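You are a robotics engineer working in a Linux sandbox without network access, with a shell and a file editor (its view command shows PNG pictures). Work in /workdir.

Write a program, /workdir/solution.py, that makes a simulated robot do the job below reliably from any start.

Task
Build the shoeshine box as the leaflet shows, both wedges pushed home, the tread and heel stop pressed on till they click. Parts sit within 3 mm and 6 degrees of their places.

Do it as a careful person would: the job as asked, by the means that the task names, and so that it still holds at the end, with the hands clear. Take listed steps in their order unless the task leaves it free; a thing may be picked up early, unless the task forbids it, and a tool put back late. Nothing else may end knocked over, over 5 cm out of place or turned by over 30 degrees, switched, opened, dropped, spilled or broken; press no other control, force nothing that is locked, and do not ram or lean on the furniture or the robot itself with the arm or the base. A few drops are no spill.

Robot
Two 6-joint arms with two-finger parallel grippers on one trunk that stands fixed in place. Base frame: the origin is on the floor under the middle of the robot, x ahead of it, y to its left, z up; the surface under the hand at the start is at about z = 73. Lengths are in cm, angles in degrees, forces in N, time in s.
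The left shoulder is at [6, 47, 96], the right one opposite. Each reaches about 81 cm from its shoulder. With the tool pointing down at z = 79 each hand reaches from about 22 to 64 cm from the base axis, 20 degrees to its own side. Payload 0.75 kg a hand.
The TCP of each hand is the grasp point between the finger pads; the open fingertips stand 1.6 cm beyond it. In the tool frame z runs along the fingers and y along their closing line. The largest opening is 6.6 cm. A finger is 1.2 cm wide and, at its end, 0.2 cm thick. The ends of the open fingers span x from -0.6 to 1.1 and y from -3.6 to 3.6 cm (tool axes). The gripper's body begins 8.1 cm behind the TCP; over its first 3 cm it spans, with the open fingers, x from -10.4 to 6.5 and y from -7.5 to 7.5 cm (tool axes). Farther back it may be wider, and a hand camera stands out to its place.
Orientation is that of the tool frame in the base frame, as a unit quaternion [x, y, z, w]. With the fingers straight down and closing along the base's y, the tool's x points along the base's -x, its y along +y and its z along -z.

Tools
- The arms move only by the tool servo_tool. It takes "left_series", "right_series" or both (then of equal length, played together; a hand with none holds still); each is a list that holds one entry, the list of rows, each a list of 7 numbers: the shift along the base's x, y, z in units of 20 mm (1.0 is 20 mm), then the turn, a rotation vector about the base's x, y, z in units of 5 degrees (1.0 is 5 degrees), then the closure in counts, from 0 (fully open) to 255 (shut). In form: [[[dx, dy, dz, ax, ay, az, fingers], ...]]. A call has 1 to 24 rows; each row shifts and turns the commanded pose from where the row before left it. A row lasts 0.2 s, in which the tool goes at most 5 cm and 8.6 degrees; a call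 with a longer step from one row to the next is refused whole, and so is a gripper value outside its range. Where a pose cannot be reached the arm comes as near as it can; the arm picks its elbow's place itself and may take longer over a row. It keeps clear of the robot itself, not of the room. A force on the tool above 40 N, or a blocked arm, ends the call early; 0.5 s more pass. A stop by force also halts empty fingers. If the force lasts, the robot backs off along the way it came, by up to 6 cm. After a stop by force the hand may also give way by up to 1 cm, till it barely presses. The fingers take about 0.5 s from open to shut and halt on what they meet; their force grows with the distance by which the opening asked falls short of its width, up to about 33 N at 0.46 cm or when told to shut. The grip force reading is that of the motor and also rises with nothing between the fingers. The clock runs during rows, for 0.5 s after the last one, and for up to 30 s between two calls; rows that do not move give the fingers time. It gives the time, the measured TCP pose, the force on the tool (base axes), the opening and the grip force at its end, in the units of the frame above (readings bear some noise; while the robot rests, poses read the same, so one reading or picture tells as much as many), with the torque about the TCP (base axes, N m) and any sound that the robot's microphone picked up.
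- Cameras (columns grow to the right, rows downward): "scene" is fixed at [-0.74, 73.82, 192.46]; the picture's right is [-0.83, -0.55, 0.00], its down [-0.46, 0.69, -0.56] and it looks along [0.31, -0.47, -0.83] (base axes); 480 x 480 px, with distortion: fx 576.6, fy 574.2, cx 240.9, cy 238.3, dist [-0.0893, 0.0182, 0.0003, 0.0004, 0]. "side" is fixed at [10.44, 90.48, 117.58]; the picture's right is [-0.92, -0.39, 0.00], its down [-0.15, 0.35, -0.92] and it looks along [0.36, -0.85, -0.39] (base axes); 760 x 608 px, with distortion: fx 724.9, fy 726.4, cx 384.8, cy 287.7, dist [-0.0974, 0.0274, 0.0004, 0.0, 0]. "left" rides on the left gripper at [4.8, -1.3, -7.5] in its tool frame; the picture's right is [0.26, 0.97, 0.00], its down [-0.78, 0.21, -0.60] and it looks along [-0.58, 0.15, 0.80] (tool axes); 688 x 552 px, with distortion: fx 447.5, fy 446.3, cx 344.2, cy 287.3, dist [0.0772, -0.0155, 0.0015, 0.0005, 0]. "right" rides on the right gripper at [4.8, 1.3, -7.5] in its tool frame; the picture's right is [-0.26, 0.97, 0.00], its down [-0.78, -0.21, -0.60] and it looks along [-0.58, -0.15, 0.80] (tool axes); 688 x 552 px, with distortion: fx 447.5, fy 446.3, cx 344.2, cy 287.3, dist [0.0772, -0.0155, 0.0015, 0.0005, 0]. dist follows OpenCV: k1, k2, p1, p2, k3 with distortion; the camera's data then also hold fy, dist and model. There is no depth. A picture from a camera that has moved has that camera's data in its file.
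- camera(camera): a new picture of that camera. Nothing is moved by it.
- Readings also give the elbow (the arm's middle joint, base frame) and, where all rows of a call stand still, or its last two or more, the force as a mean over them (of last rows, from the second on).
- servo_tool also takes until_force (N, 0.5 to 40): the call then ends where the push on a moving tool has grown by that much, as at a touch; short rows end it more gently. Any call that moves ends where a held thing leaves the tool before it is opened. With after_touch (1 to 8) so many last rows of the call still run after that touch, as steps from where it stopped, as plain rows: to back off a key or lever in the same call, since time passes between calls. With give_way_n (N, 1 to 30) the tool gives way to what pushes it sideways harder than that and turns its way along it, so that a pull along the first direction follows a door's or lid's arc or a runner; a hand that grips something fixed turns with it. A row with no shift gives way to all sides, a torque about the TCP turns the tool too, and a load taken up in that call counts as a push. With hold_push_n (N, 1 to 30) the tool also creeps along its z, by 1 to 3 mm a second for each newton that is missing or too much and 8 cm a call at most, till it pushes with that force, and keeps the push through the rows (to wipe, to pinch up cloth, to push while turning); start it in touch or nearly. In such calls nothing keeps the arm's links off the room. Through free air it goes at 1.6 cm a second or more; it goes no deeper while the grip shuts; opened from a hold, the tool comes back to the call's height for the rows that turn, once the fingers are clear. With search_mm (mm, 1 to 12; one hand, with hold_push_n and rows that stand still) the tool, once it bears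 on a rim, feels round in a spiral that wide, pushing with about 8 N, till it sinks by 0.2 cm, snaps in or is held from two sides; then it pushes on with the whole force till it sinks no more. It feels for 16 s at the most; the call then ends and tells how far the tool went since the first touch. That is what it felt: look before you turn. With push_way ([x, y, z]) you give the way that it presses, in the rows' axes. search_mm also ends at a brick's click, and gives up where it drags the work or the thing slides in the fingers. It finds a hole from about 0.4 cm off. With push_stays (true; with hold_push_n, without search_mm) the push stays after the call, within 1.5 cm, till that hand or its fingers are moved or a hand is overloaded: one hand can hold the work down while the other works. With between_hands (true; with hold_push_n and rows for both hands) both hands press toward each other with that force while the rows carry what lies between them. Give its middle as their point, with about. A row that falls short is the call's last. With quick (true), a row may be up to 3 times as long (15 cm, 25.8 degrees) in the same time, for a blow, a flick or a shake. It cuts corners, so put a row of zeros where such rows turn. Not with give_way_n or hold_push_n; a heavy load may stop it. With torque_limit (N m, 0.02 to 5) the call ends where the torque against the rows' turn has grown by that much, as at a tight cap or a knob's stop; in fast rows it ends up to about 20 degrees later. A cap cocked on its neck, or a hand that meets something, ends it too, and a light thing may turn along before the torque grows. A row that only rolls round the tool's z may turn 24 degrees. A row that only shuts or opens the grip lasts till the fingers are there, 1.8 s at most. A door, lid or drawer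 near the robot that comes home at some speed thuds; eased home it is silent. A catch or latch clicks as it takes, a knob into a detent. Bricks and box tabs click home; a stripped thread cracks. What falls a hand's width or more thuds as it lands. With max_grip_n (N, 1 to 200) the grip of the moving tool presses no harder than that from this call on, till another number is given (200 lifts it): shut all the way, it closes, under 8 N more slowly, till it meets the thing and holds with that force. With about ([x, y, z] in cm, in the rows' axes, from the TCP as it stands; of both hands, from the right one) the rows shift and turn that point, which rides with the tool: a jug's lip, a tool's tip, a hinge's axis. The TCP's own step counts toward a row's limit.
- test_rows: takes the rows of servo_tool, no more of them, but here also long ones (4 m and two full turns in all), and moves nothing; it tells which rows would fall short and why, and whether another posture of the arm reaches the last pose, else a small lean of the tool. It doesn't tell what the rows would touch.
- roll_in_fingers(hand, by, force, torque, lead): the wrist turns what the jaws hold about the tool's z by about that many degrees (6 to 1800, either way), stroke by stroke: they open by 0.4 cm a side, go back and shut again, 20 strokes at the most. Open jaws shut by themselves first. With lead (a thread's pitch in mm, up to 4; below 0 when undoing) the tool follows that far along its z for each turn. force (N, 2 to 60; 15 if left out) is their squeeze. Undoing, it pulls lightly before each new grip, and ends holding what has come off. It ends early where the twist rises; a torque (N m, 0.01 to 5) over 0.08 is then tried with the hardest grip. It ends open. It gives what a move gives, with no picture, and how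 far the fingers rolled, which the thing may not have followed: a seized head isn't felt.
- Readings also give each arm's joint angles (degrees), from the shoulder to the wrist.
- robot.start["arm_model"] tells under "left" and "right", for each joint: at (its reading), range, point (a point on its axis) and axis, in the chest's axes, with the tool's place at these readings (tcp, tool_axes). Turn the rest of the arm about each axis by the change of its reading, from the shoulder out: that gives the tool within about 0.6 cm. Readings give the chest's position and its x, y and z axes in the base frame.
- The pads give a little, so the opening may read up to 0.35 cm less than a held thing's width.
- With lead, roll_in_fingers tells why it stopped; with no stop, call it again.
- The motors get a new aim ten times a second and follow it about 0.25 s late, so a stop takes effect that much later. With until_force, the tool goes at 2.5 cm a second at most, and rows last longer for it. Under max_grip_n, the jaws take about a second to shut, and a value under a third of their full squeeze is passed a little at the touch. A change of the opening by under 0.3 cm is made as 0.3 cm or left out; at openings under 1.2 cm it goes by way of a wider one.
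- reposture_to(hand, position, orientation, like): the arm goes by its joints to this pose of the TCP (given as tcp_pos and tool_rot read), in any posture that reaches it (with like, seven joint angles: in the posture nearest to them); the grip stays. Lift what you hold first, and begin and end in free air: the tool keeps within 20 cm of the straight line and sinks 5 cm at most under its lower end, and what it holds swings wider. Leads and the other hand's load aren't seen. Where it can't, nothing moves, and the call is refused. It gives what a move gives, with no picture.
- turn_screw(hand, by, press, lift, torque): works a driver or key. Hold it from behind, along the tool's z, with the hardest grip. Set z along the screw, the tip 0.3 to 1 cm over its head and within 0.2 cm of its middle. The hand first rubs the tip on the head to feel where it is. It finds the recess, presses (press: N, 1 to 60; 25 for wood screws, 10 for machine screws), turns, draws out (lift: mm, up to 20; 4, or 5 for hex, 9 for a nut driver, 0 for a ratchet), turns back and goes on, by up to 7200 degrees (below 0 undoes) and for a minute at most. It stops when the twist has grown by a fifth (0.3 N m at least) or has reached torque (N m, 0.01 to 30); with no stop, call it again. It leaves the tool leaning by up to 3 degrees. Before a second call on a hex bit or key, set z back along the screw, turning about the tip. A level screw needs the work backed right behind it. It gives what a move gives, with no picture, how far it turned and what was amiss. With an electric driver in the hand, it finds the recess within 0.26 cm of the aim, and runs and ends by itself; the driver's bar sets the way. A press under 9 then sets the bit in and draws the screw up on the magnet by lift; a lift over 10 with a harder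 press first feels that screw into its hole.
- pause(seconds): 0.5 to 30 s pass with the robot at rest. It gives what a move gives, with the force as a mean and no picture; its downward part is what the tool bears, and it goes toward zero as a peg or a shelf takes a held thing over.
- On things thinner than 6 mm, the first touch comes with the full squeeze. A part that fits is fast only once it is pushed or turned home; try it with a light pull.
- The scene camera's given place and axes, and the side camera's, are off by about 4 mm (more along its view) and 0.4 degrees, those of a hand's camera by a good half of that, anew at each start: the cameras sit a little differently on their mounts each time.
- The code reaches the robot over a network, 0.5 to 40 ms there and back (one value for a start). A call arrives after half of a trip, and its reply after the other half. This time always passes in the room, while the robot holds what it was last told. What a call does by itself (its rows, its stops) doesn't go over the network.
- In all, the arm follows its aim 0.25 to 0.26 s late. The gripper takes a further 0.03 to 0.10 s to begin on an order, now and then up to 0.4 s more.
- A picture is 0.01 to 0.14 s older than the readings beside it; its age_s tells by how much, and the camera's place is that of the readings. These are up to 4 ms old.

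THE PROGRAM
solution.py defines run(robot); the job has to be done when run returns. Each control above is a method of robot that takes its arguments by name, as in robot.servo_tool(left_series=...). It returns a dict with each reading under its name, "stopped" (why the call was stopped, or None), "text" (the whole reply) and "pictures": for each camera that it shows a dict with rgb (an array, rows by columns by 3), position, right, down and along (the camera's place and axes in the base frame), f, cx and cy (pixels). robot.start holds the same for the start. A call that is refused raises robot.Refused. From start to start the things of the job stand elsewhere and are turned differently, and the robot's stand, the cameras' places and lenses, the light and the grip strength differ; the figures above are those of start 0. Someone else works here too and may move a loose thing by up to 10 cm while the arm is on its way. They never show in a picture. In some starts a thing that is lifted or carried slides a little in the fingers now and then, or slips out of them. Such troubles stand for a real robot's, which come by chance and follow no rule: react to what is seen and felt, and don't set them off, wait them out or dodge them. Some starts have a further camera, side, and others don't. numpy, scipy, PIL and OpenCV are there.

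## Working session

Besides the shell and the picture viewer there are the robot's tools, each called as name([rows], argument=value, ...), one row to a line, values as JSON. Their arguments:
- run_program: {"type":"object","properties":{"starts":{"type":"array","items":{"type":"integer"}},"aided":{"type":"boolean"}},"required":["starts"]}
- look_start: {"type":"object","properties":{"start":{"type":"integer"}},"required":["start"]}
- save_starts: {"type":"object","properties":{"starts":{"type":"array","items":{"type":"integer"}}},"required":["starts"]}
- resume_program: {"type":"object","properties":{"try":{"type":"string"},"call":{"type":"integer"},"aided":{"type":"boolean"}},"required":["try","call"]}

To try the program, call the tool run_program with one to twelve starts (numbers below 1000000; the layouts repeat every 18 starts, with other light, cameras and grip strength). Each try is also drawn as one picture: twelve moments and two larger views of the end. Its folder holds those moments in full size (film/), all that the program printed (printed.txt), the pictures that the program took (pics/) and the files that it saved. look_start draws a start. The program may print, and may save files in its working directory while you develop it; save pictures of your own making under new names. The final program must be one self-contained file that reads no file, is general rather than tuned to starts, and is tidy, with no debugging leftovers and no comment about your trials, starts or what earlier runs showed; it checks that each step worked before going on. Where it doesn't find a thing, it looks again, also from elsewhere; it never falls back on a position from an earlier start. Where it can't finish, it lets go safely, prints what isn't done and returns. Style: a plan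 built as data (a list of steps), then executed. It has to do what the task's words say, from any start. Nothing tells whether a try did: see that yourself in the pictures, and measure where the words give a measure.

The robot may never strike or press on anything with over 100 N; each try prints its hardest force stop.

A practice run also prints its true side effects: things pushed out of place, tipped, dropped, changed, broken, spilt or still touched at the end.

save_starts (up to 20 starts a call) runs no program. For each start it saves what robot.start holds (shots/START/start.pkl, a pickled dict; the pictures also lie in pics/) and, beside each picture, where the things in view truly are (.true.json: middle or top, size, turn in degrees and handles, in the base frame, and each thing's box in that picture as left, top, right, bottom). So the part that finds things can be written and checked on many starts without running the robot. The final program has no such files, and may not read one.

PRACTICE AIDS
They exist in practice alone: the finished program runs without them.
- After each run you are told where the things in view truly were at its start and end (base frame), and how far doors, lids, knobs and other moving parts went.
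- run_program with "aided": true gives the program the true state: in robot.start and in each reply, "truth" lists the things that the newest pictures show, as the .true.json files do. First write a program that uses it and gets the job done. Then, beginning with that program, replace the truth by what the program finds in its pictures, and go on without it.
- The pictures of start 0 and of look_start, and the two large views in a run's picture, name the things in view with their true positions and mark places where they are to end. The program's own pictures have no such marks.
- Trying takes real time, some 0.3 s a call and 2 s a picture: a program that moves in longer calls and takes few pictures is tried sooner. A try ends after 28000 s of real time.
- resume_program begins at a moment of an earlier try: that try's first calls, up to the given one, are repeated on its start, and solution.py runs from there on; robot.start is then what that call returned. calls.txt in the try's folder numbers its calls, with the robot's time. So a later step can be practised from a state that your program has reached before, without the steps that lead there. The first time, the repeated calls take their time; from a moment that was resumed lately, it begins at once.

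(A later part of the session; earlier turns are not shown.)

```bash
cd /workdir; cat > /tmp/t.py <<'E'
import sys; sys.path.insert(0,'/workdir/dev')
from kin import *
np.set_printoptions(precision=3,suppress=True,linewidth=160)
X={h:[] for h in SIGN}; ims={h:[] for h in SIGN}
for s in range(18):
    d=pickle.load(open(f'/workdir/shots/{s}/start.pkl','rb'))
    for h in SIGN:
        M=inv(pose(d,h))@campose(d['pictures'][h]); X[h].append(np.r_[M[:3,3],np.degrees(rotvec(M[:3,:3]@mount(h)[:3,:3].T))])
        ims[h].append(d['pictures'][h]['rgb'])
    print(s,[(c,p['f'],p['cx'],p['rgb'].shape[0]) for c,p in d['pictures'].items()])
for h in SIGN: print(h,np.mean(X[h],0),np.std(X[h],0))
cv2.imwrite('/tmp/a.png',np.hstack([np.mean(ims[h],0).astype(np.uint8)[...,::-1] for h in SIGN]))
cv2.imwrite('/tmp/b.png',np.vstack([np.hstack([cv2.resize(ims['right'][r*6+c],None,fx=.48,fy=.48,interpolation=cv2.INTER_AREA) for c in range(6)]) for r in range(3)])[...,::-1])
E
python3 /tmp/t.py | tail -8
```

```text
12 [('scene', 501.1, 240.9, 480), ('right', 447.5, 344.2, 552), ('left', 447.5, 344.2, 552), ('side', 622.7, 384.8, 608)]
13 [('scene', 588.2, 240.9, 480), ('right', 447.5, 344.2, 552), ('left', 447.5, 344.2, 552), ('side', 676.4, 384.8, 608)]
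14 [('scene', 484.2, 240.9, 480), ('right', 447.5, 344.2, 552), ('left', 447.5, 344.2, 552), ('side', 753.3, 384.8, 608)]
15 [('scene', 428.2, 240.9, 480), ('right', 447.5, 344.2, 552), ('left', 447.5, 344.2, 552), ('side', 663.0, 384.8, 608)]
16 [('scene', 451.6, 240.9, 480), ('right', 447.5, 344.2, 552), ('left', 447.5, 344.2, 552), ('side', 610.8, 384.8, 608)]
17 [('scene', 419.5, 240.9, 480), ('right', 447.5, 344.2, 552), ('left', 447.5, 344.2, 552), ('side', 768.4, 384.8, 608)]
left [ 4.78  -1.27  -7.509  0.004  0.288  0.165] [0.067 0.071 0.022 0.061 0.054 0.072]
right [ 4.765  1.278 -7.402  0.004  0.264 -0.177] [0.072 0.086 0.025 0.061 0.059 0.062]
```

View /tmp/a.png

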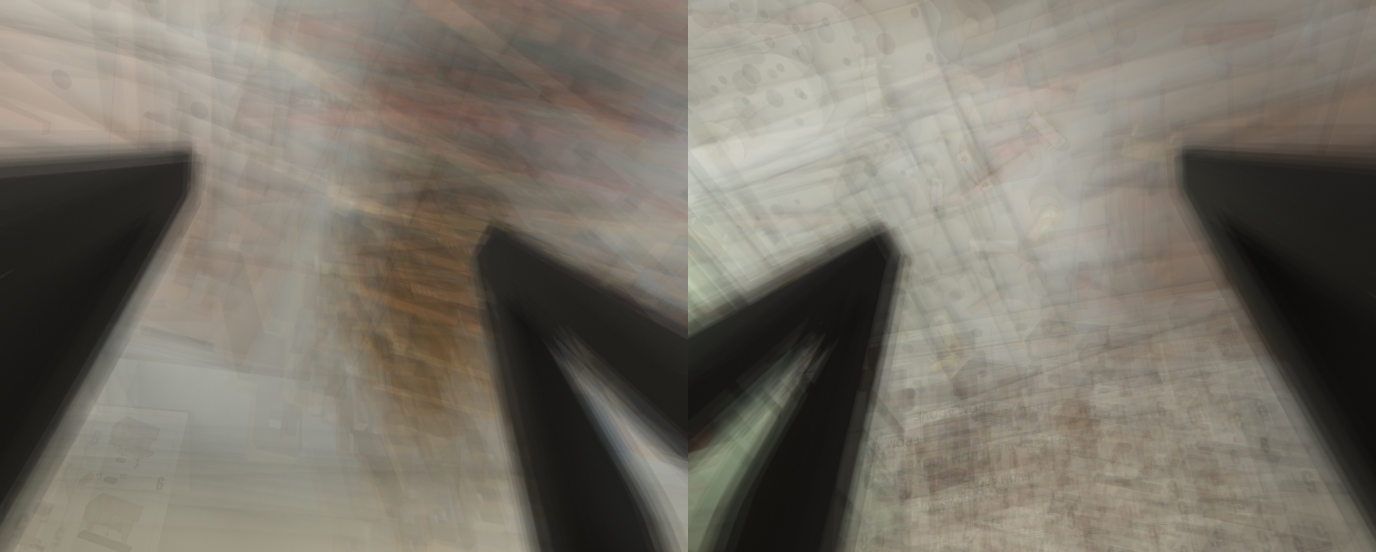

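View /tmp/b.png

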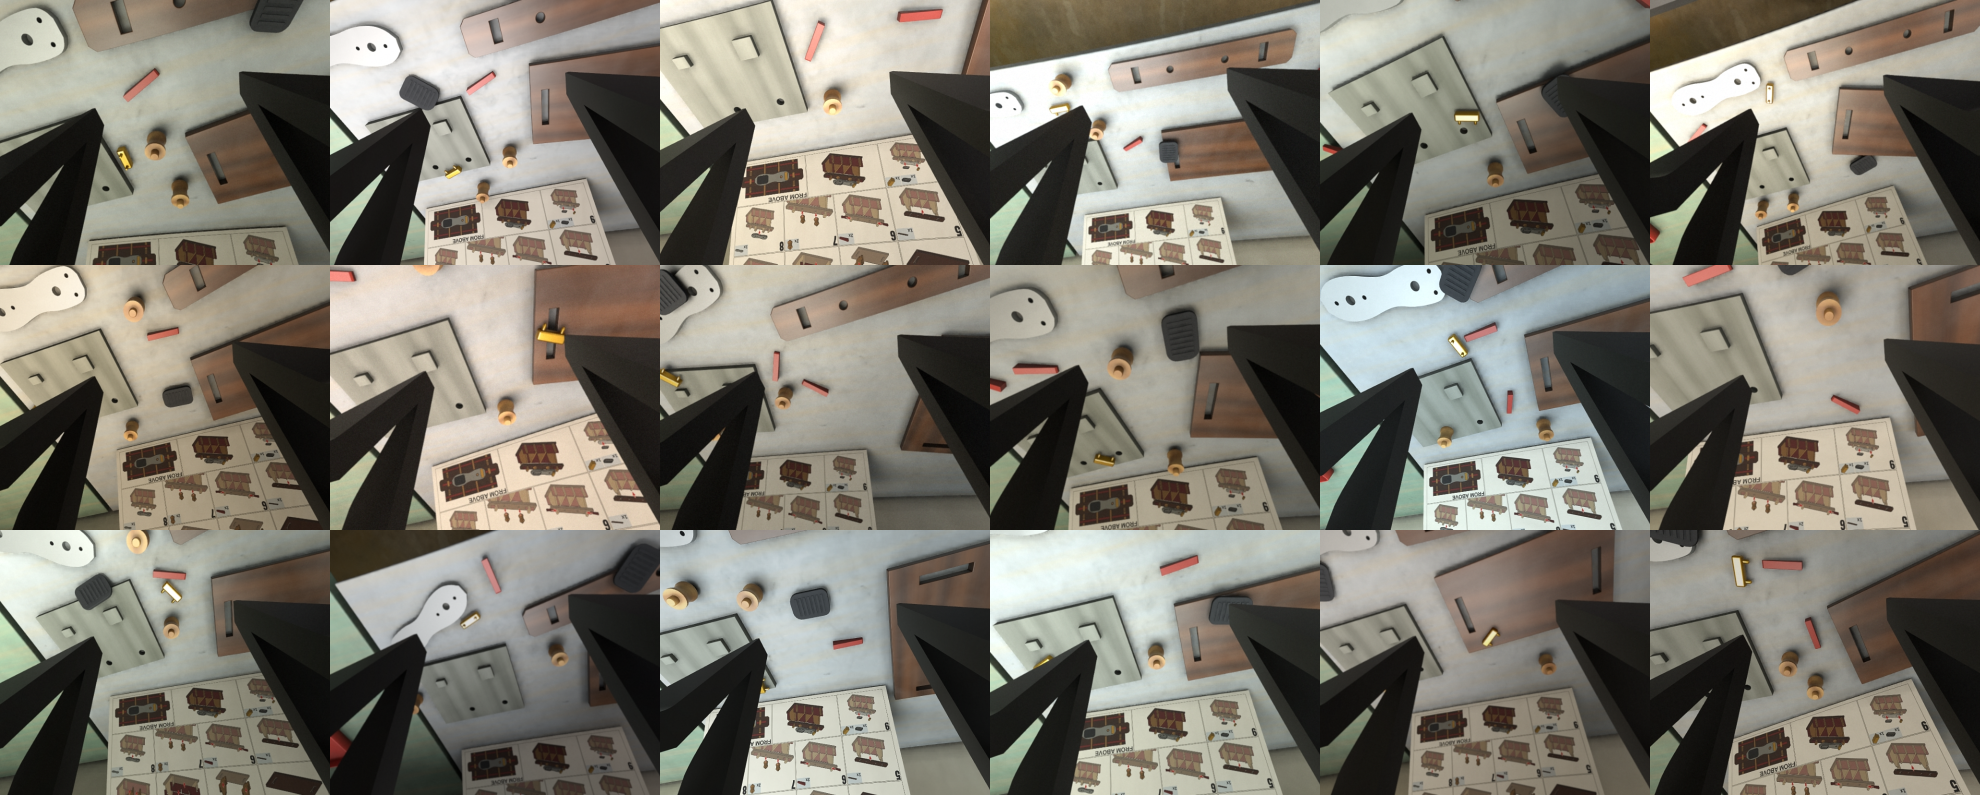

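```bash
cd /workdir; cat > solution.py <<'E'
import sys; sys.path.insert(0,'/workdir/dev')
from kin import *
np.set_printoptions(precision=2,suppress=True,linewidth=160)
def run(robot):
    robot=Log(robot); m=Simple(robot); rng=np.random.default_rng(1)
    th={}
    for t in robot.start['truth']: th.setdefault(t['name'],[]).append(np.array(t['centre']))
    down=np.diag([-1.,1,-1])
    park={h:frame(rz(20*SIGN[h])@down,[28,-42*SIGN[h],105]) for h in SIGN}
    for h in SIGN: m.go(h,frame(m.cmd[h][:3,:3],[*m.cmd[h][:2,3],105])); m.goq(h,park[h])
    def ok(h,T,zmin):
        q=ik(h,T)
        if q is None or q[2]<25 or abs(q[4])<20 or abs(q[3])>100 or abs(q[5])>150: return False
        P=apply(T,[[0,3.6,1.6],[0,-3.6,1.6],[-10.4,7.5,-8],[-10.4,-7.5,-8],[6.5,7.5,-8],[6.5,-7.5,-8],[0,0,-20]])
        return P[:,2].min()>zmin and P[:,0].max()<62
    def tour(h,targets):
        for p,n,zmin,d0,d1 in targets:
            Ts=[]
            for _ in range(3000):
                T=view(h,p+rng.normal(0,1,3)*[1,1,0],rng.uniform(-150,150),rng.uniform(25,89),rng.uniform(d0,d1),rng.uniform(-30,30)+180)
                T=T@frame(ry(0))
                if ok(h,T,zmin) and (h=='left' or T[1,3]<12): Ts.append(T)
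                if len(Ts)>=n: break
            Ts.sort(key=lambda T:ik(h,T)[5])
            for T in Ts:
                up=frame(m.cmd[h][:3,:3],m.cmd[h][:3,3]+[0,0,4]); up2=frame(T[:3,:3],T[:3,3]+[0,0,4])
                if ik(h,up) is not None: m.go(h,up)
                if ik(h,up2) is not None: m.goq(h,up2)
                m.goq(h,T); e=m.err(h)
                m.go(h,T)
                print(h,ik(h,T),e,m.err(h),joints(m.r,h)-ik(h,T))
                robot.camera(camera=h)
        m.go(h,frame(m.cmd[h][:3,:3],m.cmd[h][:3,3]+[0,0,3])); m.goq(h,park[h])
    tour('right',[(th['footrest'][0],6,82,20,26),(th['red wedge'][0],5,82,17,22),(th['pillar'][0],5,82,17,22),(th['brass heel stop'][0],5,82,17,22),(th['rubber tread'][0],5,84,18,24),(th['bridge board'][0],5,84,24,34),(th['box floor'][0],5,84,26,36)])
    tour('left',[(th['box floor'][0],8,96,28,42),(th['bridge board'][0],4,96,28,42),(th['divider'][0],10,96,28,40),(th['end board'][0],8,96,24,34)])
    for c in ('scene','side'): robot.camera(camera=c)
E
```

```text
(no output)
```

run_program(starts=[0,17], aided=true)

```text
start 0: the program ran to its end; ended at 553 s after 369 calls; force stops 0; side effects: none; picture: runs/003_start0/film.png
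truly, at the start (base frame, cm): box floor middle [47.6, 10.3, 73.8], turned -81.0 degrees; red side board middle [27.9, 36.3, 77.3], turned -90.0 degrees; red side board middle [33.3, 36.3, 77.3], turned -90.0 degrees; divider middle [38.7, 36.3, 77.3], turned -90.0 degrees; divider middle [44.1, 36.3, 77.3], turned -90.0 degrees; end board middle [49.5, 36.3, 83.2], turned -90.0 degrees; end board middle [54.9, 36.3, 83.2], turned -90.0 degrees; bridge board middle [25.3, 3.6, 73.7], turned -92.0 degrees; red wedge middle [32.8, -8.6, 73.8], turned -67.0 degrees; pillar middle [41.4, -9.1, 75.8], turned 8.0 degrees; red wedge middle [30.7, -36.2, 73.8], turned -79.0 degrees; pillar middle [52.0, -8.1, 75.8], turned 74.0 degrees; footrest middle [24.2, -24.6, 73.6], turned -88.0 degrees; brass heel stop middle [43.9, -15.4, 74.1], turned 90.0 degrees; rubber tread middle [27.9, 8.4, 74.5], turned 157.0 degrees; board stand middle [41.4, 36.3, 74.6], turned -90.0 degrees
truly, at the end (base frame, cm): box floor middle [47.6, 10.3, 73.8], turned -81.0 degrees; red side board middle [27.9, 36.3, 77.3], turned -90.0 degrees; red side board middle [33.3, 36.3, 77.3], turned -90.0 degrees; divider middle [38.7, 36.3, 77.3], turned -90.0 degrees; divider middle [44.1, 36.3, 77.3], turned -90.0 degrees; end board middle [49.5, 36.3, 83.2], turned -90.0 degrees; end board middle [54.9, 36.3, 83.2], turned -90.0 degrees; bridge board middle [25.3, 3.6, 73.7], turned -92.0 degrees; red wedge middle [32.8, -8.6, 73.8], turned -67.0 degrees; pillar middle [41.4, -9.1, 75.8], turned 8.0 degrees; red wedge middle [30.7, -36.2, 73.8], turned -79.0 degrees; pillar middle [52.0, -8.1, 75.8], turned 74.0 degrees; footrest middle [24.2, -24.6, 73.6], turned -88.0 degrees; brass heel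 stop middle [43.9, -15.4, 74.1], turned 90.0 degrees; rubber tread middle [27.9, 8.4, 74.5], turned 157.0 degrees; board stand middle [41.4, 36.3, 74.6], turned -90.0 degrees
1] [ 0.82 -0.55  4.76 -0.29  0.93  0.16] [-0.37  0.27 -1.38  0.53  1.2  -1.21]
left [-20.05  -2.58 107.9   47.36 100.85  38.81] [ 0.6  -1.85  5.67  0.51 -0.06  0.46] [ 0.6  -1.85  5.37  0.51 -0.06  0.46] [ 0.35 -0.62 -0.6   0.04  0.05  1.29]
left [-11.76   0.94 105.08  45.23  87.91  57.6 ] [0.54 0.5  5.44 0.6  0.04 0.44] [0.44 0.4  4.94 0.57 0.09 0.34] [ 0.16 -0.44 -0.68 -0.43  0.29  1.2 ]
left [ -5.13  -2.17 106.18  40.87  83.32  63.18] [-1.46  0.77  4.08  0.91  0.19  0.3 ] [-1.56  0.77  3.58  0.91  0.19  0.3 ] [ 0.23 -0.63 -0.38 -0.87  0.38  1.22]
left [ -8.05  -6.39 122.22  43.7   64.92  64.93] [ 0.2  -0.01  4.45  0.98  0.08  0.36] [-0.2  -0.01  3.65  0.92  0.18  0.4 ] [ 0.55 -0.61 -0.52 -1.2  -0.02  1.87]
left [-16.56 -34.41 141.46  55.1   59.69  68.2 ] [-0.81 -1.06  5.58  0.79  0.36  0.01] [-0.91 -1.06  5.38  0.74  0.37  0.09] [ 1.06 -0.69 -1.06 -1.8   0.11  2.6 ]
left [-11.21 -14.87 120.31  47.29  68.66  80.33] [0.49 0.13 4.42 0.99 0.17 0.48] [0.39 0.03 4.02 0.91 0.23 0.44] [ 0.71 -0.33 -0.91 -1.39 -0.06  1.97]
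left [-16.15 -54.99 150.9   49.68  48.42  97.55] [-0.51 -0.95  4.18  0.71  0.97  0.21] [-0.11 -0.45  4.18  0.81  0.81  0.41] [ 1.95 -0.01 -1.3  -3.48 -0.42  4.05]
left [ 28.46  30.85  62.66 -36.46 108.79 -73.35] [ 1.68  0.16  1.74 -0.4   1.25  0.69] [ 1.58  0.16  1.44 -0.4   1.25  0.69] [-0.46  1.15 -2.26  0.46  1.81 -1.25]
left [ 21.09  37.87  47.92 -27.47 123.   -62.6 ] [ 0.47  0.06  0.71 -0.39  0.96  0.18] [ 0.37 -0.24  0.71 -0.48  1.03  0.21] [-0.29  0.83 -1.52  0.27  1.3  -0.9 ]
left [-13.55   7.7   92.88  49.39  91.52  50.75] [ 1.   -0.86  2.21  0.63  0.63  0.3 ] [ 1.   -0.86  1.71  0.63  0.63  0.3 ] [ 0.35  0.   -0.68 -0.49  0.08  1.25]
left [ -8.   -10.57 126.65  68.05  48.52  59.81] [-0.01  0.5   3.47  0.95  0.3   0.41] [-0.01  0.5   3.27  0.99  0.31  0.6 ] [ 0.5  -0.63 -0.55 -2.05 -0.62  2.39]
left [-16.53  16.24  92.62  54.74  84.61  61.65] [-1.21  0.4   2.52  1.13  0.29  0.28] [-1.21  0.4   2.32  1.11  0.37  0.42] [ 0.23 -0.74 -0.02 -0.94 -0.31  1.05]
left [ -3.96 -10.68 115.83  47.78  47.84  86.46] [-0.58 -0.13  2.93  1.01  0.48  0.59] [-0.58 -0.13  2.73  1.01  0.48  0.59] [ 0.76 -0.32 -0.73 -2.58 -0.04  2.84]
left [ -5.41  -6.35 115.3   51.19  51.33  88.6 ] [-0.58 -1.38  3.79  1.15  0.63  0.13] [-0.58 -1.38  3.49  1.1   0.65  0.22] [ 0.81 -0.35 -0.9  -2.49  0.07  2.8 ]
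left [ -8.13 -14.12 124.26  54.6   39.45 100.07] [-0.66 -1.25  4.92  0.89  0.73  0.06] [-0.66 -1.35  4.42  0.89  0.73  0.06] [ 0.83 -0.38 -1.16 -3.5   0.35  3.73]

start 17: the program ran to its end; ended at 530 s after 368 calls; force stops 0; side effects: none; picture: runs/003_start17/film.png
truly, at the start (base frame, cm): box floor middle [45.2, 8.3, 73.8], turned 102.0 degrees; red side board middle [24.9, 36.9, 77.3], turned -94.0 degrees; red side board middle [30.3, 36.5, 77.3], turned -94.0 degrees; divider middle [35.7, 36.2, 77.3], turned -94.0 degrees; divider middle [41.1, 35.8, 77.3], turned -94.0 degrees; end board middle [46.5, 35.4, 83.2], turned -94.0 degrees; end board middle [51.8, 35.1, 83.2], turned -94.0 degrees; bridge board middle [26.1, -1.1, 73.7], turned -88.0 degrees; red wedge middle [44.5, -10.3, 73.8], turned -175.0 degrees; pillar middle [48.0, -15.3, 75.8], turned -39.0 degrees; red wedge middle [33.3, -12.0, 73.8], turned 76.0 degrees; pillar middle [53.9, -12.1, 75.8], turned -167.0 degrees; footrest middle [27.0, -31.5, 73.6], turned -90.0 degrees; brass heel stop middle [32.9, -17.8, 73.7], turned 74.0 degrees; rubber tread middle [25.9, -23.7, 74.6], turned 63.0 degrees; board stand middle [38.4, 36.0, 74.6], turned -94.0 degrees
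truly, at the end (base frame, cm): box floor middle [45.2, 8.3, 73.8], turned 102.0 degrees; red side board middle [24.9, 36.9, 77.3], turned -94.0 degrees; red side board middle [30.3, 36.5, 77.3], turned -94.0 degrees; divider middle [35.7, 36.2, 77.3], turned -94.0 degrees; divider middle [41.1, 35.8, 77.3], turned -94.0 degrees; end board middle [46.5, 35.4, 83.2], turned -94.0 degrees; end board middle [51.8, 35.1, 83.2], turned -94.0 degrees; bridge board middle [26.1, -1.1, 73.7], turned -88.0 degrees; red wedge middle [44.5, -10.3, 73.8], turned -175.0 degrees; pillar middle [48.0, -15.3, 75.8], turned -39.0 degrees; red wedge middle [33.3, -12.0, 73.8], turned 76.0 degrees; pillar middle [53.9, -12.1, 75.8], turned -167.0 degrees; footrest middle [27.0, -31.5, 73.6], turned -90.0 degrees; brass heel stop middle [32.9, -17.8, 73.7], turned 74.0 degrees; rubber tread middle [25.9, -23.7, 74.6], turned 63.0 degrees; board stand middle [38.4, 36.0, 74.6], turned -94.0 degrees
.21  1.22  1.04] [-0.32  0.3  -1.87  1.39  1.89 -1.37]
left [ 62.84  -4.76 109.43 -47.32  98.05 -82.26] [ 0.65 -3.03  6.37 -0.11  0.98  0.76] [ 0.65 -2.93  5.67 -0.07  1.01  0.66] [-0.34  0.66 -2.23  0.72  1.45 -1.44]
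left [ 46.38  -3.79 101.27 -35.89  99.89 -79.88] [ 0.49 -1.61  5.65 -0.26  1.17  0.53] [ 0.49 -1.51  5.15 -0.26  1.17  0.53] [-0.48  0.59 -1.97  0.79  1.61 -1.32]
left [ 65.02   4.52 104.05 -48.45 103.86 -74.31] [ 1.21 -2.25  5.21 -0.23  0.93  0.7 ] [ 0.81 -2.25  4.01 -0.23  0.93  0.7 ] [-0.42  0.48 -1.75  0.65  1.04 -1.29]
left [ 41.65  13.61  91.13 -28.86 108.42 -52.37] [ 1.08 -4.56  6.91 -0.6   0.8   0.41] [ 1.08 -4.56  6.41 -0.71  0.75  0.31] [-0.05  0.49 -2.23  0.66  1.58 -1.03]
left [ -3.48  12.11  83.54  33.55 112.82  38.58] [ 3.02 -2.3   0.42  0.32  0.8   0.5 ] [ 2.82 -2.3   0.12  0.33  0.86  0.63] [ 0.38  0.69 -0.84  0.25  0.28  1.42]
left [  0.14   9.7  101.53  35.5   94.    41.58] [ 0.02 -1.35  6.86  0.32 -0.32  0.71] [ 0.12 -1.35  6.36  0.32 -0.32  0.71] [ 0.16 -0.9  -0.23  0.1   0.1   1.22]
left [-12.65 -11.86 123.34  47.42  72.57  67.67] [ 0.76 -1.26  7.6   1.17  0.18  0.6 ] [ 0.66 -1.36  7.3   1.12  0.22  0.49] [ 0.95 -0.84 -1.14 -1.32  0.13  2.73]
left [  35.32    9.53   94.56  -44.75   75.19 -103.76] [ 0.46 -1.32  5.55 -0.22  1.29  0.93] [ 0.46 -1.32  5.25 -0.18  1.32  0.83] [-0.22  0.77 -2.46  1.35  2.31 -1.74]
left [ 34.85   7.53  92.31 -39.19  84.93 -96.52] [ 2.04 -3.1   1.1   0.33  1.79  0.4 ] [ 2.04 -3.1   0.9   0.23  1.76  0.37] [-0.15  1.57 -2.51  0.89  2.07 -1.58]
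left [ 34.52  19.81  76.6  -36.73 102.26 -76.37] [ 0.57 -2.4   3.75 -0.26  1.09  0.66] [ 0.67 -2.5   3.45 -0.24  1.12  0.58] [-0.12  0.99 -2.3   0.63  1.94 -1.03]
left [-0.41 23.71 79.73 33.98 97.06 44.75] [ 0.84 -1.34  7.03  0.37 -0.24  0.4 ] [ 0.84 -1.24  6.73  0.42 -0.29  0.57] [ 0.21 -0.51 -0.73 -0.08  0.44  1.25]
left [-12.57  10.15  91.18  50.38  97.98  46.71] [ 2.45 -0.52  1.26  0.3   0.72  0.79] [ 2.35 -0.52  1.06  0.3   0.72  0.79] [ 0.17  0.15 -0.48  0.02 -0.18  1.39]
left [ -4.72   5.92 103.92  42.19  67.21  71.86] [-0.01  0.89  6.09  0.96  0.12  0.95] [-0.11  0.89  5.79  0.94  0.23  0.82] [ 0.42 -0.72 -0.52 -1.39  0.09  2.24]
left [ -5.81  -1.24 104.76  46.57  66.15  85.71] [ 0.83 -1.31  4.79  1.09  0.86  0.39] [ 0.83 -1.41  4.59  1.09  0.86  0.39] [ 0.81  0.04 -1.46 -1.87  0.55  2.69]
left [ -2.52 -31.8  139.14  53.11  30.88  96.72] [-0.08 -2.54  7.61  0.63  0.68  0.14] [-0.08 -2.64  7.41  0.53  0.72  0.09] [ 1.32 -0.4  -1.64 -5.31  0.52  6.08]
```

```bash
cd /workdir; ls -la --time-style=full-iso runs/*/log.pkl runs/*/solution.py; head -30 runs/003_start0/printed.txt
```

```text
-rw-r--r-- 1 agent agent     2136 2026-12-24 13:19:42.953123160 +0000 runs/002_start0/solution.py
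-rw-r--r-- 1 agent agent 36494897 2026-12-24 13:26:30.403283582 +0000 runs/003_start0/log.pkl
-rw-r--r-- 1 agent agent     2192 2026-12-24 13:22:58.557591463 +0000 runs/003_start0/solution.py
-rw-r--r-- 1 agent agent 36344344 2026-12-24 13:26:36.111283855 +0000 runs/003_start17/log.pkl
-rw-r--r-- 1 agent agent     2192 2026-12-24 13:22:59.187207801 +0000 runs/003_start17/solution.py
right [ 86.26  -9.66 160.17 -85.44  46.46 -45.84] [ 2.34  0.82 10.49 -0.67  0.07 -1.46] [ 2.34  0.72 10.39 -0.72  0.06 -1.36] [-0.36 -2.24 -1.77  5.14  1.14 -6.26]
right [ 92.12  10.3  139.11 -58.56  63.07 -43.63] [ 0.82  0.9   9.16 -0.75  0.47 -1.11] [ 0.72  0.7   8.96 -0.75  0.47 -1.11] [-0.62 -1.3  -1.31  2.06  1.63 -3.27]
right [ 83.01  37.    92.25 -28.54 109.19 -30.73] [ 0.36  2.83  8.89 -0.36  0.66 -0.9 ] [ 0.36  2.43  8.19 -0.29  0.7  -0.72] [-0.41 -0.3  -1.35  0.34  1.71 -1.17]
right [ 58.51  30.85  96.64 -13.23  97.82 -22.12] [ 1.18  1.54  8.15  0.25  0.73 -0.65] [ 1.18  1.44  7.75  0.25  0.73 -0.65] [-0.41 -0.45 -1.04  0.63  1.58 -0.68]
right [ 47.78  46.49  71.35   2.96 122.86  -9.41] [ 0.05 -0.2   4.85  0.17  0.51 -0.62] [-0.65  0.4   4.95  0.15  0.63 -0.78] [-0.28 -0.29 -0.15  0.94  0.74  0.21]
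right [  0.9  -13.77 168.23  92.25  52.2   27.16] [ 1.57  3.07 25.18 -0.31 -0.33 -0.63] [ 1.47  3.07 25.08 -0.36 -0.36 -0.55] [  2.2  -10.23  -1.73  -7.15  -1.5   14.94]
right [ 69.43  28.41 103.59 -56.01  44.7  -87.38] [ 1.99  2.43 23.91 -1.    0.02 -1.01] [ 1.99  2.33 23.71 -1.04 -0.01 -0.88] [ 0.07 -1.71 -2.59  3.81  4.   -5.22]
right [ 68.43  20.35 118.19 -75.73  35.18 -81.15] [ 1.88  2.22 23.32 -0.77 -0.1  -1.09] [ 1.88  2.12 23.02 -0.78 -0.25 -0.96] [ 0.17 -2.35 -2.19  6.73  2.62 -7.85]
right [ 72.97  44.21  71.73 -39.31  87.48 -64.32] [ 1.48  2.22 23.02 -0.89  0.72 -0.52] [ 1.48  2.12 22.72 -0.99  0.75 -0.56] [-0.27 -0.71 -3.33  0.51  4.12 -3.18]
right [40.33 41.4  78.85 36.81 81.33 34.92] [ 1.14  1.15 23.27  0.06  0.1  -0.11] [ 1.54  1.25 22.77  0.1   0.12 -0.37] [-0.13 -2.   -1.05  0.09  2.37  1.98]
right [ 41.11  22.59 110.21  60.78  42.55  54.98] [ 1.64  1.71 24.07  0.09 -0.16 -0.53] [ 1.44  1.51 22.67  0.05 -0.01 -0.47] [ 0.09 -2.69 -1.11 -3.18  1.45  4.92]
right [  58.12   27.25   97.42  -51.37   46.08 -100.42] [ 0.85  2.2  24.1  -0.99  0.43 -1.04] [ 0.75  1.9  23.3  -1.14  0.43 -0.97] [ 0.18 -1.25 -3.12  3.57  4.42 -4.68]
right [ 61.39  50.93  56.5  -38.98  95.01 -68.81] [ 1.87  2.8  23.52 -0.87  0.85 -0.85] [ 1.77  2.8  23.22 -0.97  0.89 -0.89] [-0.19  0.67 -5.6  -0.12  5.19 -3.59]
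right [ 28.1   25.63 106.82  71.67  47.63  44.91] [ 0.52  3.53 23.28 -0.03 -0.52 -0.36] [ 0.42  3.43 22.88 -0.15 -0.42 -0.42] [ 0.6  -2.73 -0.82 -2.47  0.17  4.39]
right [28.78 40.93 80.35 52.44 70.94 55.17] [ 2.21  2.17 22.64 -0.35 -0.21 -0.81] [ 2.11  2.27 22.34 -0.28 -0.08 -0.83] [ 0.22 -2.13 -0.95 -0.84  1.16  3.23]
right [32.   30.73 96.27 54.46 50.8  55.95] [ 0.6   1.94 23.57 -0.16 -0.27 -0.52] [ 0.5   1.84 23.27 -0.16 -0.27 -0.52] [ 0.3  -2.53 -0.77 -2.06  1.3   3.85]
right [ 49.5   19.34 119.83 -82.57  22.29 -84.05] [ 2.03  2.38 24.31 -0.8  -0.1  -1.1 ] [ 1.93  2.38 24.01 -0.88 -0.23 -1.14] [  0.6   -2.54  -2.13  11.57   2.91 -11.85]
right [ 50.96  59.16  41.94 -30.64 103.78 -68.72] [ 1.76  2.63 23.46 -0.76  0.83 -0.54] [ 1.66  2.83 23.06 -0.85  0.88 -0.56] [-0.06  1.64 -7.34 -0.86  6.12 -3.38]
right [ 53.24  50.15  59.08 -29.99  97.89 -62.25] [ 2.    2.19 24.28 -0.54  0.97 -0.55] [ 2.    2.19 23.98 -0.59  0.94 -0.38] [-0.24 -0.15 -4.28 -0.01  4.81 -2.75]
right [23.25 48.82 62.07 36.5  93.   35.86] [-0.04  3.26 24.31  0.51  0.22 -0.71] [-0.14  3.26 24.01  0.37  0.26 -0.78] [ 0.15 -1.82 -1.07  0.9   2.    2.24]
right [23.02 34.45 87.93 45.3  71.22 47.26] [ 1.15  1.93 22.74  0.11 -0.23 -0.49] [ 1.05  1.93 22.44  0.08 -0.21 -0.59] [ 0.18 -2.25 -0.83 -0.4   1.58  2.54]
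right [  82.71   45.38   61.3   -43.72   63.61 -112.66] [ 1.51  2.48 21.35 -1.19 -0.1  -0.88] [ 1.61  2.48 21.05 -1.34 -0.17 -0.79] [-0.01  0.62 -5.3   1.42  4.99 -3.74]
right [  78.71   41.76   66.96  -40.48   60.07 -112.51] [ 1.07  2.21 22.2  -1.45  0.05 -0.54] [ 1.07  2.21 21.9  -1.45  0.05 -0.54] [-0.01  0.14 -4.76  1.68  5.03 -3.79]
right [  80.01   58.46   37.46  -38.54   82.94 -103.54] [ 2.18 -2.1   0.29 -3.51  0.58  0.41] [ 2.08 -2.1   0.59 -3.43  0.63  0.55] [-0.21  3.14 -6.26  0.24  4.66 -4.76]
right [55.59 43.17 67.46 43.37 60.   75.8 ] [ 0.4   0.38 22.85  0.01 -0.46  0.79] [ 0.5   0.48 22.55  0.04 -0.35  0.81] [ 0.01 -1.27 -2.26 -1.47  2.9   2.  ]
right [58.53 39.13 74.02 39.2  45.53 96.56] [ 1.52 -0.03 23.31 -0.33 -0.42  0.86] [ 1.32 -0.23 22.11 -0.33 -0.42  0.86] [-0.13 -1.43 -2.12 -2.4   3.17  2.24]
right [  78.62   19.41   99.87  -42.86   32.39 -130.34] [ 2.39  0.37 24.69 -0.91 -0.43  0.31] [ 2.39  0.27 24.39 -0.86 -0.52  0.3 ] [-0.22 -1.71 -2.67  4.26  3.71 -6.26]
right [ 86.92  19.43 106.95 -71.67  37.86 -99.17] [ 2.9   1.98 25.4  -0.84 -0.36 -0.16] [ 2.8   1.88 25.2  -0.98 -0.42 -0.12] [-0.22 -2.03 -2.65  5.97  2.14 -8.43]
right [ 90.38  16.41 101.68 -61.78  53.36 -98.41] [ 2.32  1.65 24.94 -1.1  -0.15  0.01] [ 2.42  1.65 24.64 -1.1  -0.15  0.01] [-0.28 -1.41 -3.18  3.18  2.64 -6.29]
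right [ 84.88  40.88  56.05 -40.67  88.6  -94.07] [ 1.87  3.31 20.52 -1.65  0.13  0.78] [ 1.97  3.31 20.02 -1.69  0.14  0.89] [-0.18  1.12 -5.75 -0.23  4.   -4.93]
```

```bash
cd /workdir; cat > dev/sheet.py <<'E'
import sys; sys.path.insert(0,'/workdir/dev')
from kin import *
def pics(run):
    out=[]
    for i,(n,kw,r) in enumerate(readlog(f'/workdir/runs/{run}/log.pkl')):
        for c,p in r['pictures'].items(): out.append((i,c,p))
    return out
def sheet(ims,cols,scale,path='/tmp/a.png'):
    H=max(i.shape[0] for i in ims); W=max(i.shape[1] for i in ims)
    ims=[cv2.copyMakeBorder(i,0,H-i.shape[0],0,W-i.shape[1],0) for i in ims]
    ims=[cv2.resize(i,None,fx=scale,fy=scale,interpolation=cv2.INTER_AREA if scale<1 else cv2.INTER_CUBIC) for i in ims]
    while len(ims)%cols: ims.append(ims[0]*0)
    cv2.imwrite(path,np.vstack([np.hstack(ims[k:k+cols]) for k in range(0,len(ims),cols)]))
if __name__=='__main__':
    P=pics(sys.argv[1]); sel=eval('np.r_['+sys.argv[2]+']'); ims=[]
    for k in sel:
        if k>=len(P): continue
        i,c,p=P[k]; im=rgb(p)[...,::-1].copy()
        cv2.putText(im,f'{k} {c} c{i}',(5,28),0,0.9,(0,255,255),2); ims.append(im)
    sheet(ims,int(sys.argv[3]),float(sys.argv[4]),sys.argv[5] if len(sys.argv)>5 else '/tmp/a.png')
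E
python3 dev/sheet.py 003_start17 4:34 6 0.48; python3 dev/sheet.py 003_start17 46:70 6 0.48 /tmp/b.png
```

```text
(no output)
```

View /tmp/a.png

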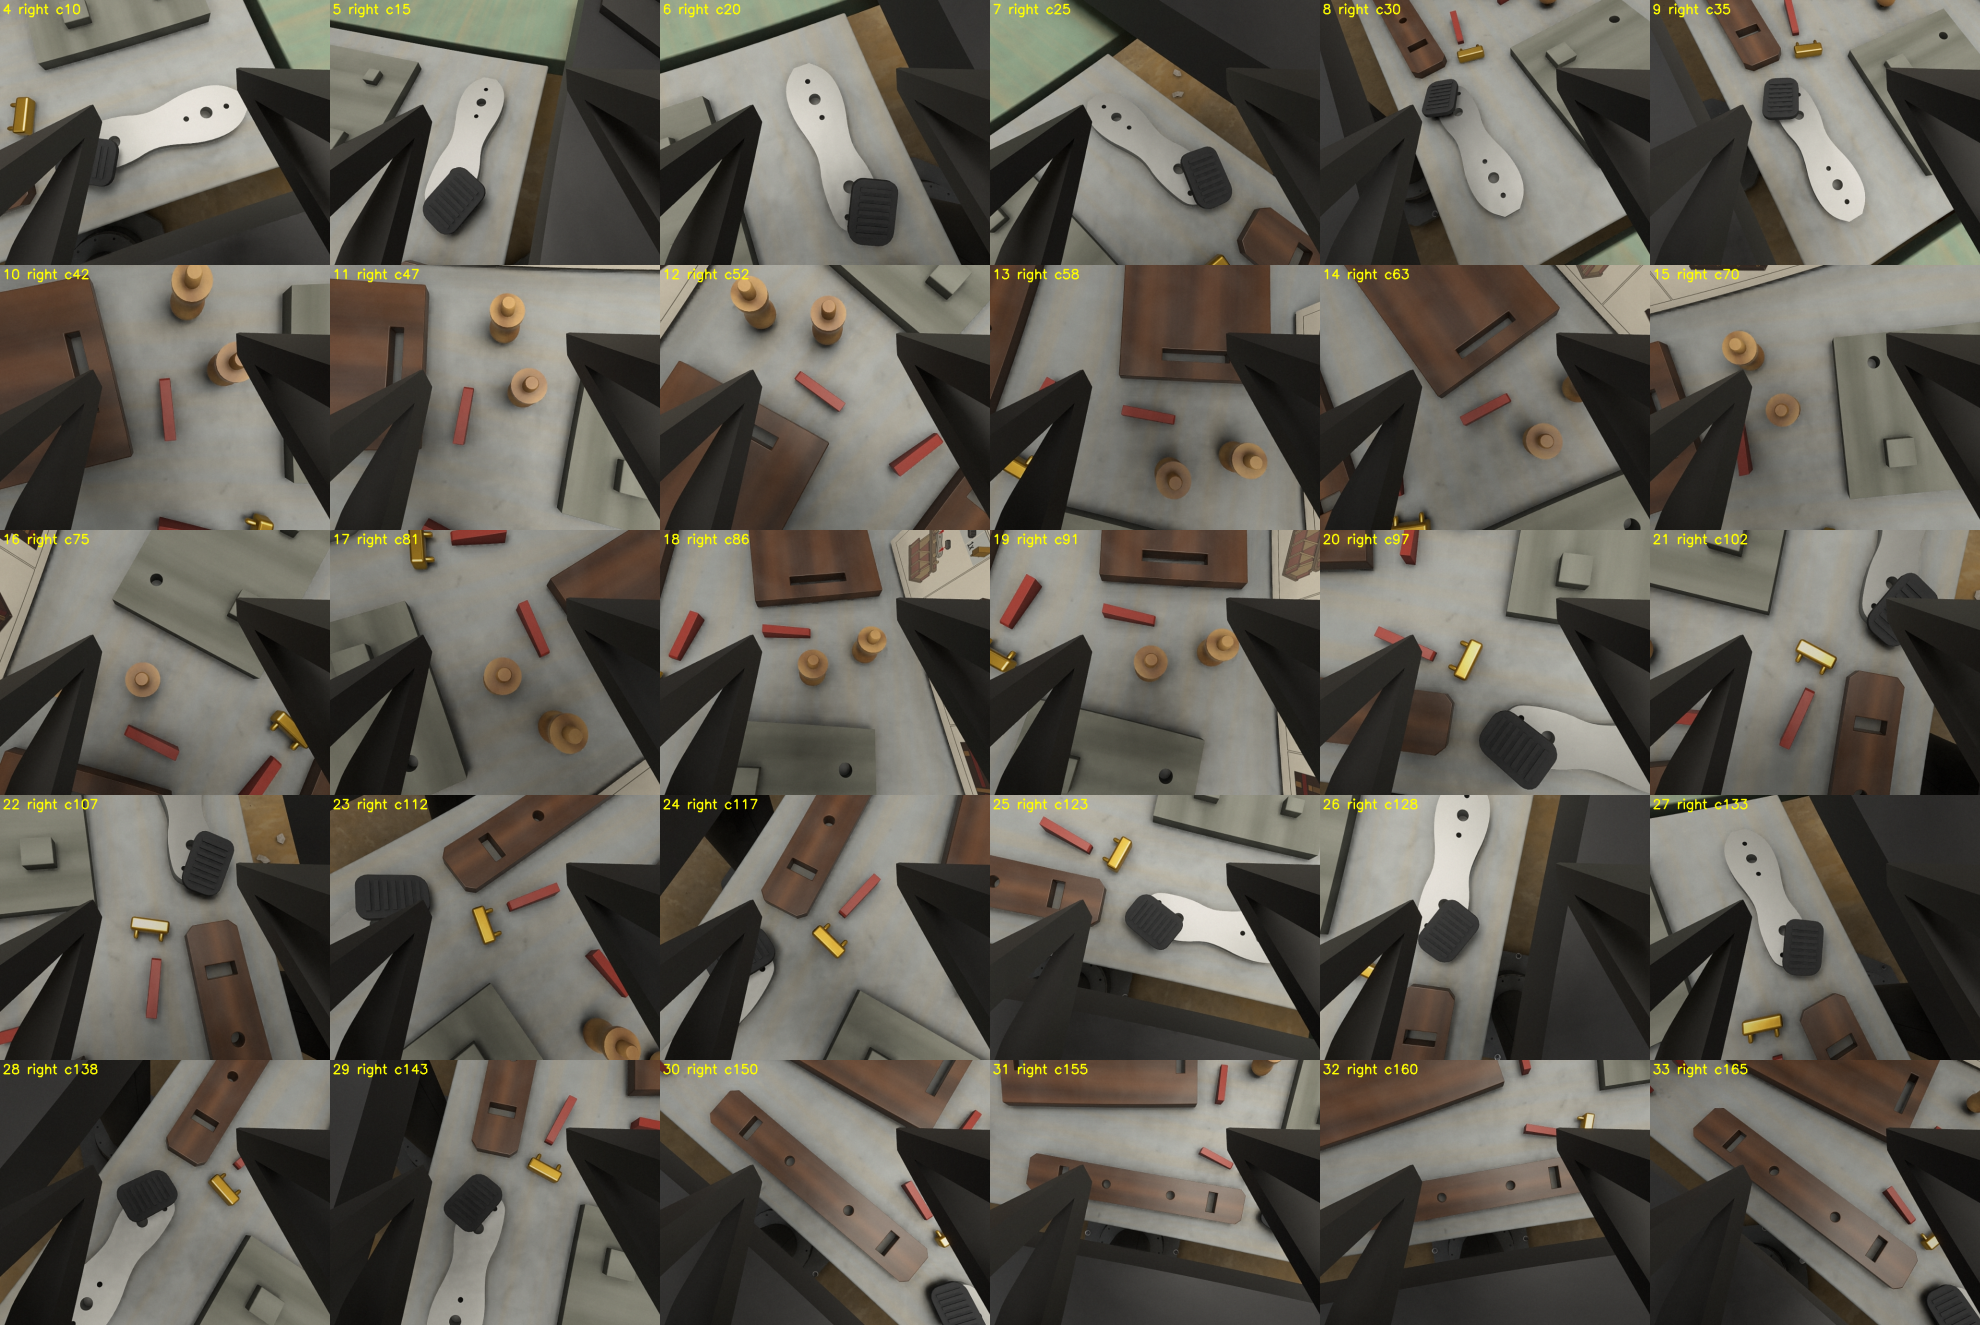

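View /tmp/b.png

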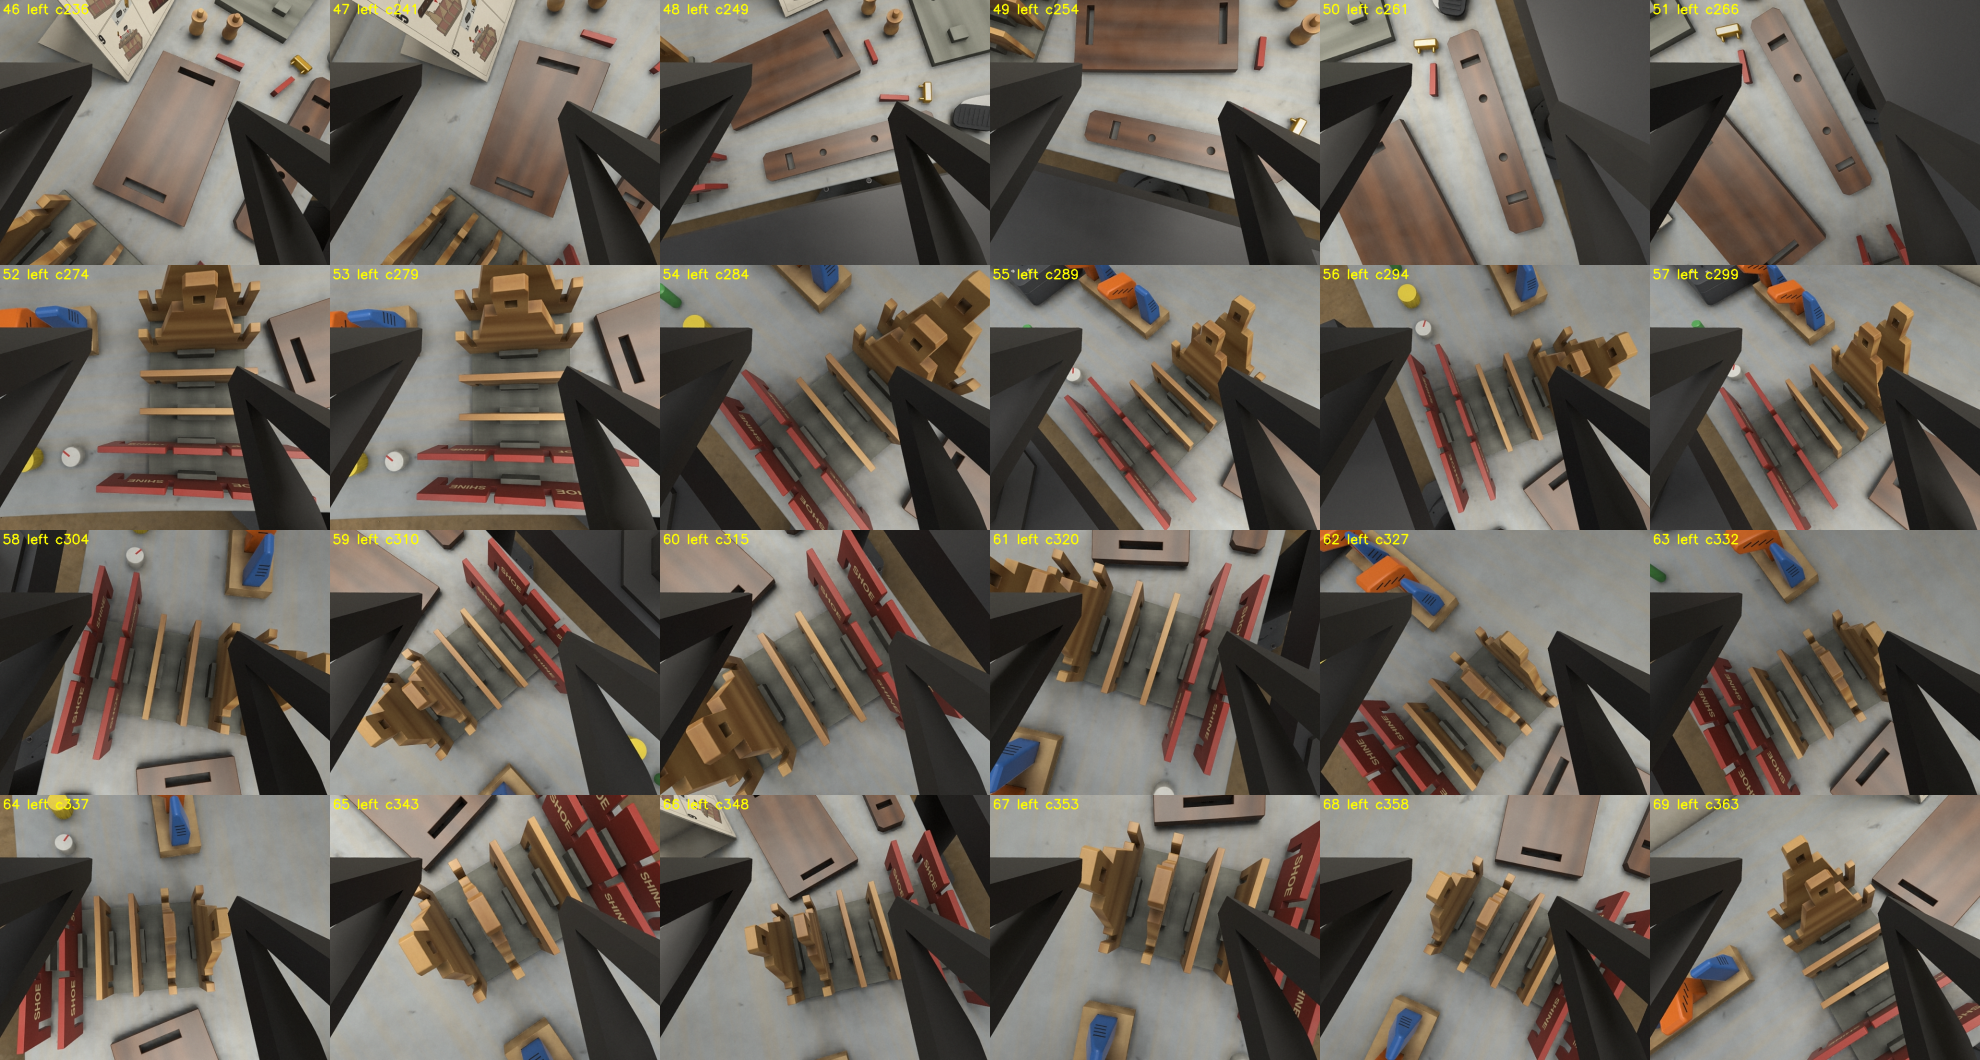

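```bash
cd /workdir; cat >> dev/kin.py <<'E'
def project(p,C,P):
    Q=apply(inv(C),P); x=Q[...,0]/Q[...,2]; y=Q[...,1]/Q[...,2]; k1,k2,p1,p2,k3=p['dist']; r2=x*x+y*y; g=1+r2*(k1+r2*k2)
    return np.stack([p['f']*(x*g+2*p1*x*y+p2*(r2+2*x*x))+p['cx'],p['fy']*(y*g+p1*(r2+2*y*y)+2*p2*x*y)+p['cy']],-1)
E
cat > /tmp/t.py <<'E'
import sys; sys.path.insert(0,'/workdir/dev')
from sheet import *
run='003_start17'
P=pics(run); tr=readlog(f'runs/{run}/log.pkl')[0][2]['truth']; ims=[]
for k in [1,2,4,8,11,14,30,33,46,47,50,52]:
    i,c,p=P[k]; im=rgb(p)[...,::-1].copy(); C=campose(p)
    for t in tr:
        if t['tilt']: continue
        T=frame(rz(t['yaw']),t['centre']); s=np.array(t['size'])/2
        V=np.array([[1,1,1],[1,-1,1],[-1,-1,1],[-1,1,1],[1,1,1]])*s
        V=np.concatenate([np.linspace(V[j],V[j+1],20) for j in range(4)])
        W=apply(T,V); Q=apply(inv(C),W); ok=(Q[:,2]>3)&(np.abs(Q[:,:2]).max(1)<Q[:,2])
        for u in project(p,C,W)[ok]: cv2.circle(im,tuple(int(round(a)) for a in u),2,(0,255,0),-1)
    ims.append(im)
sheet(ims,4,0.7)
E
python3 /tmp/t.py
```

```text
(no output)
```

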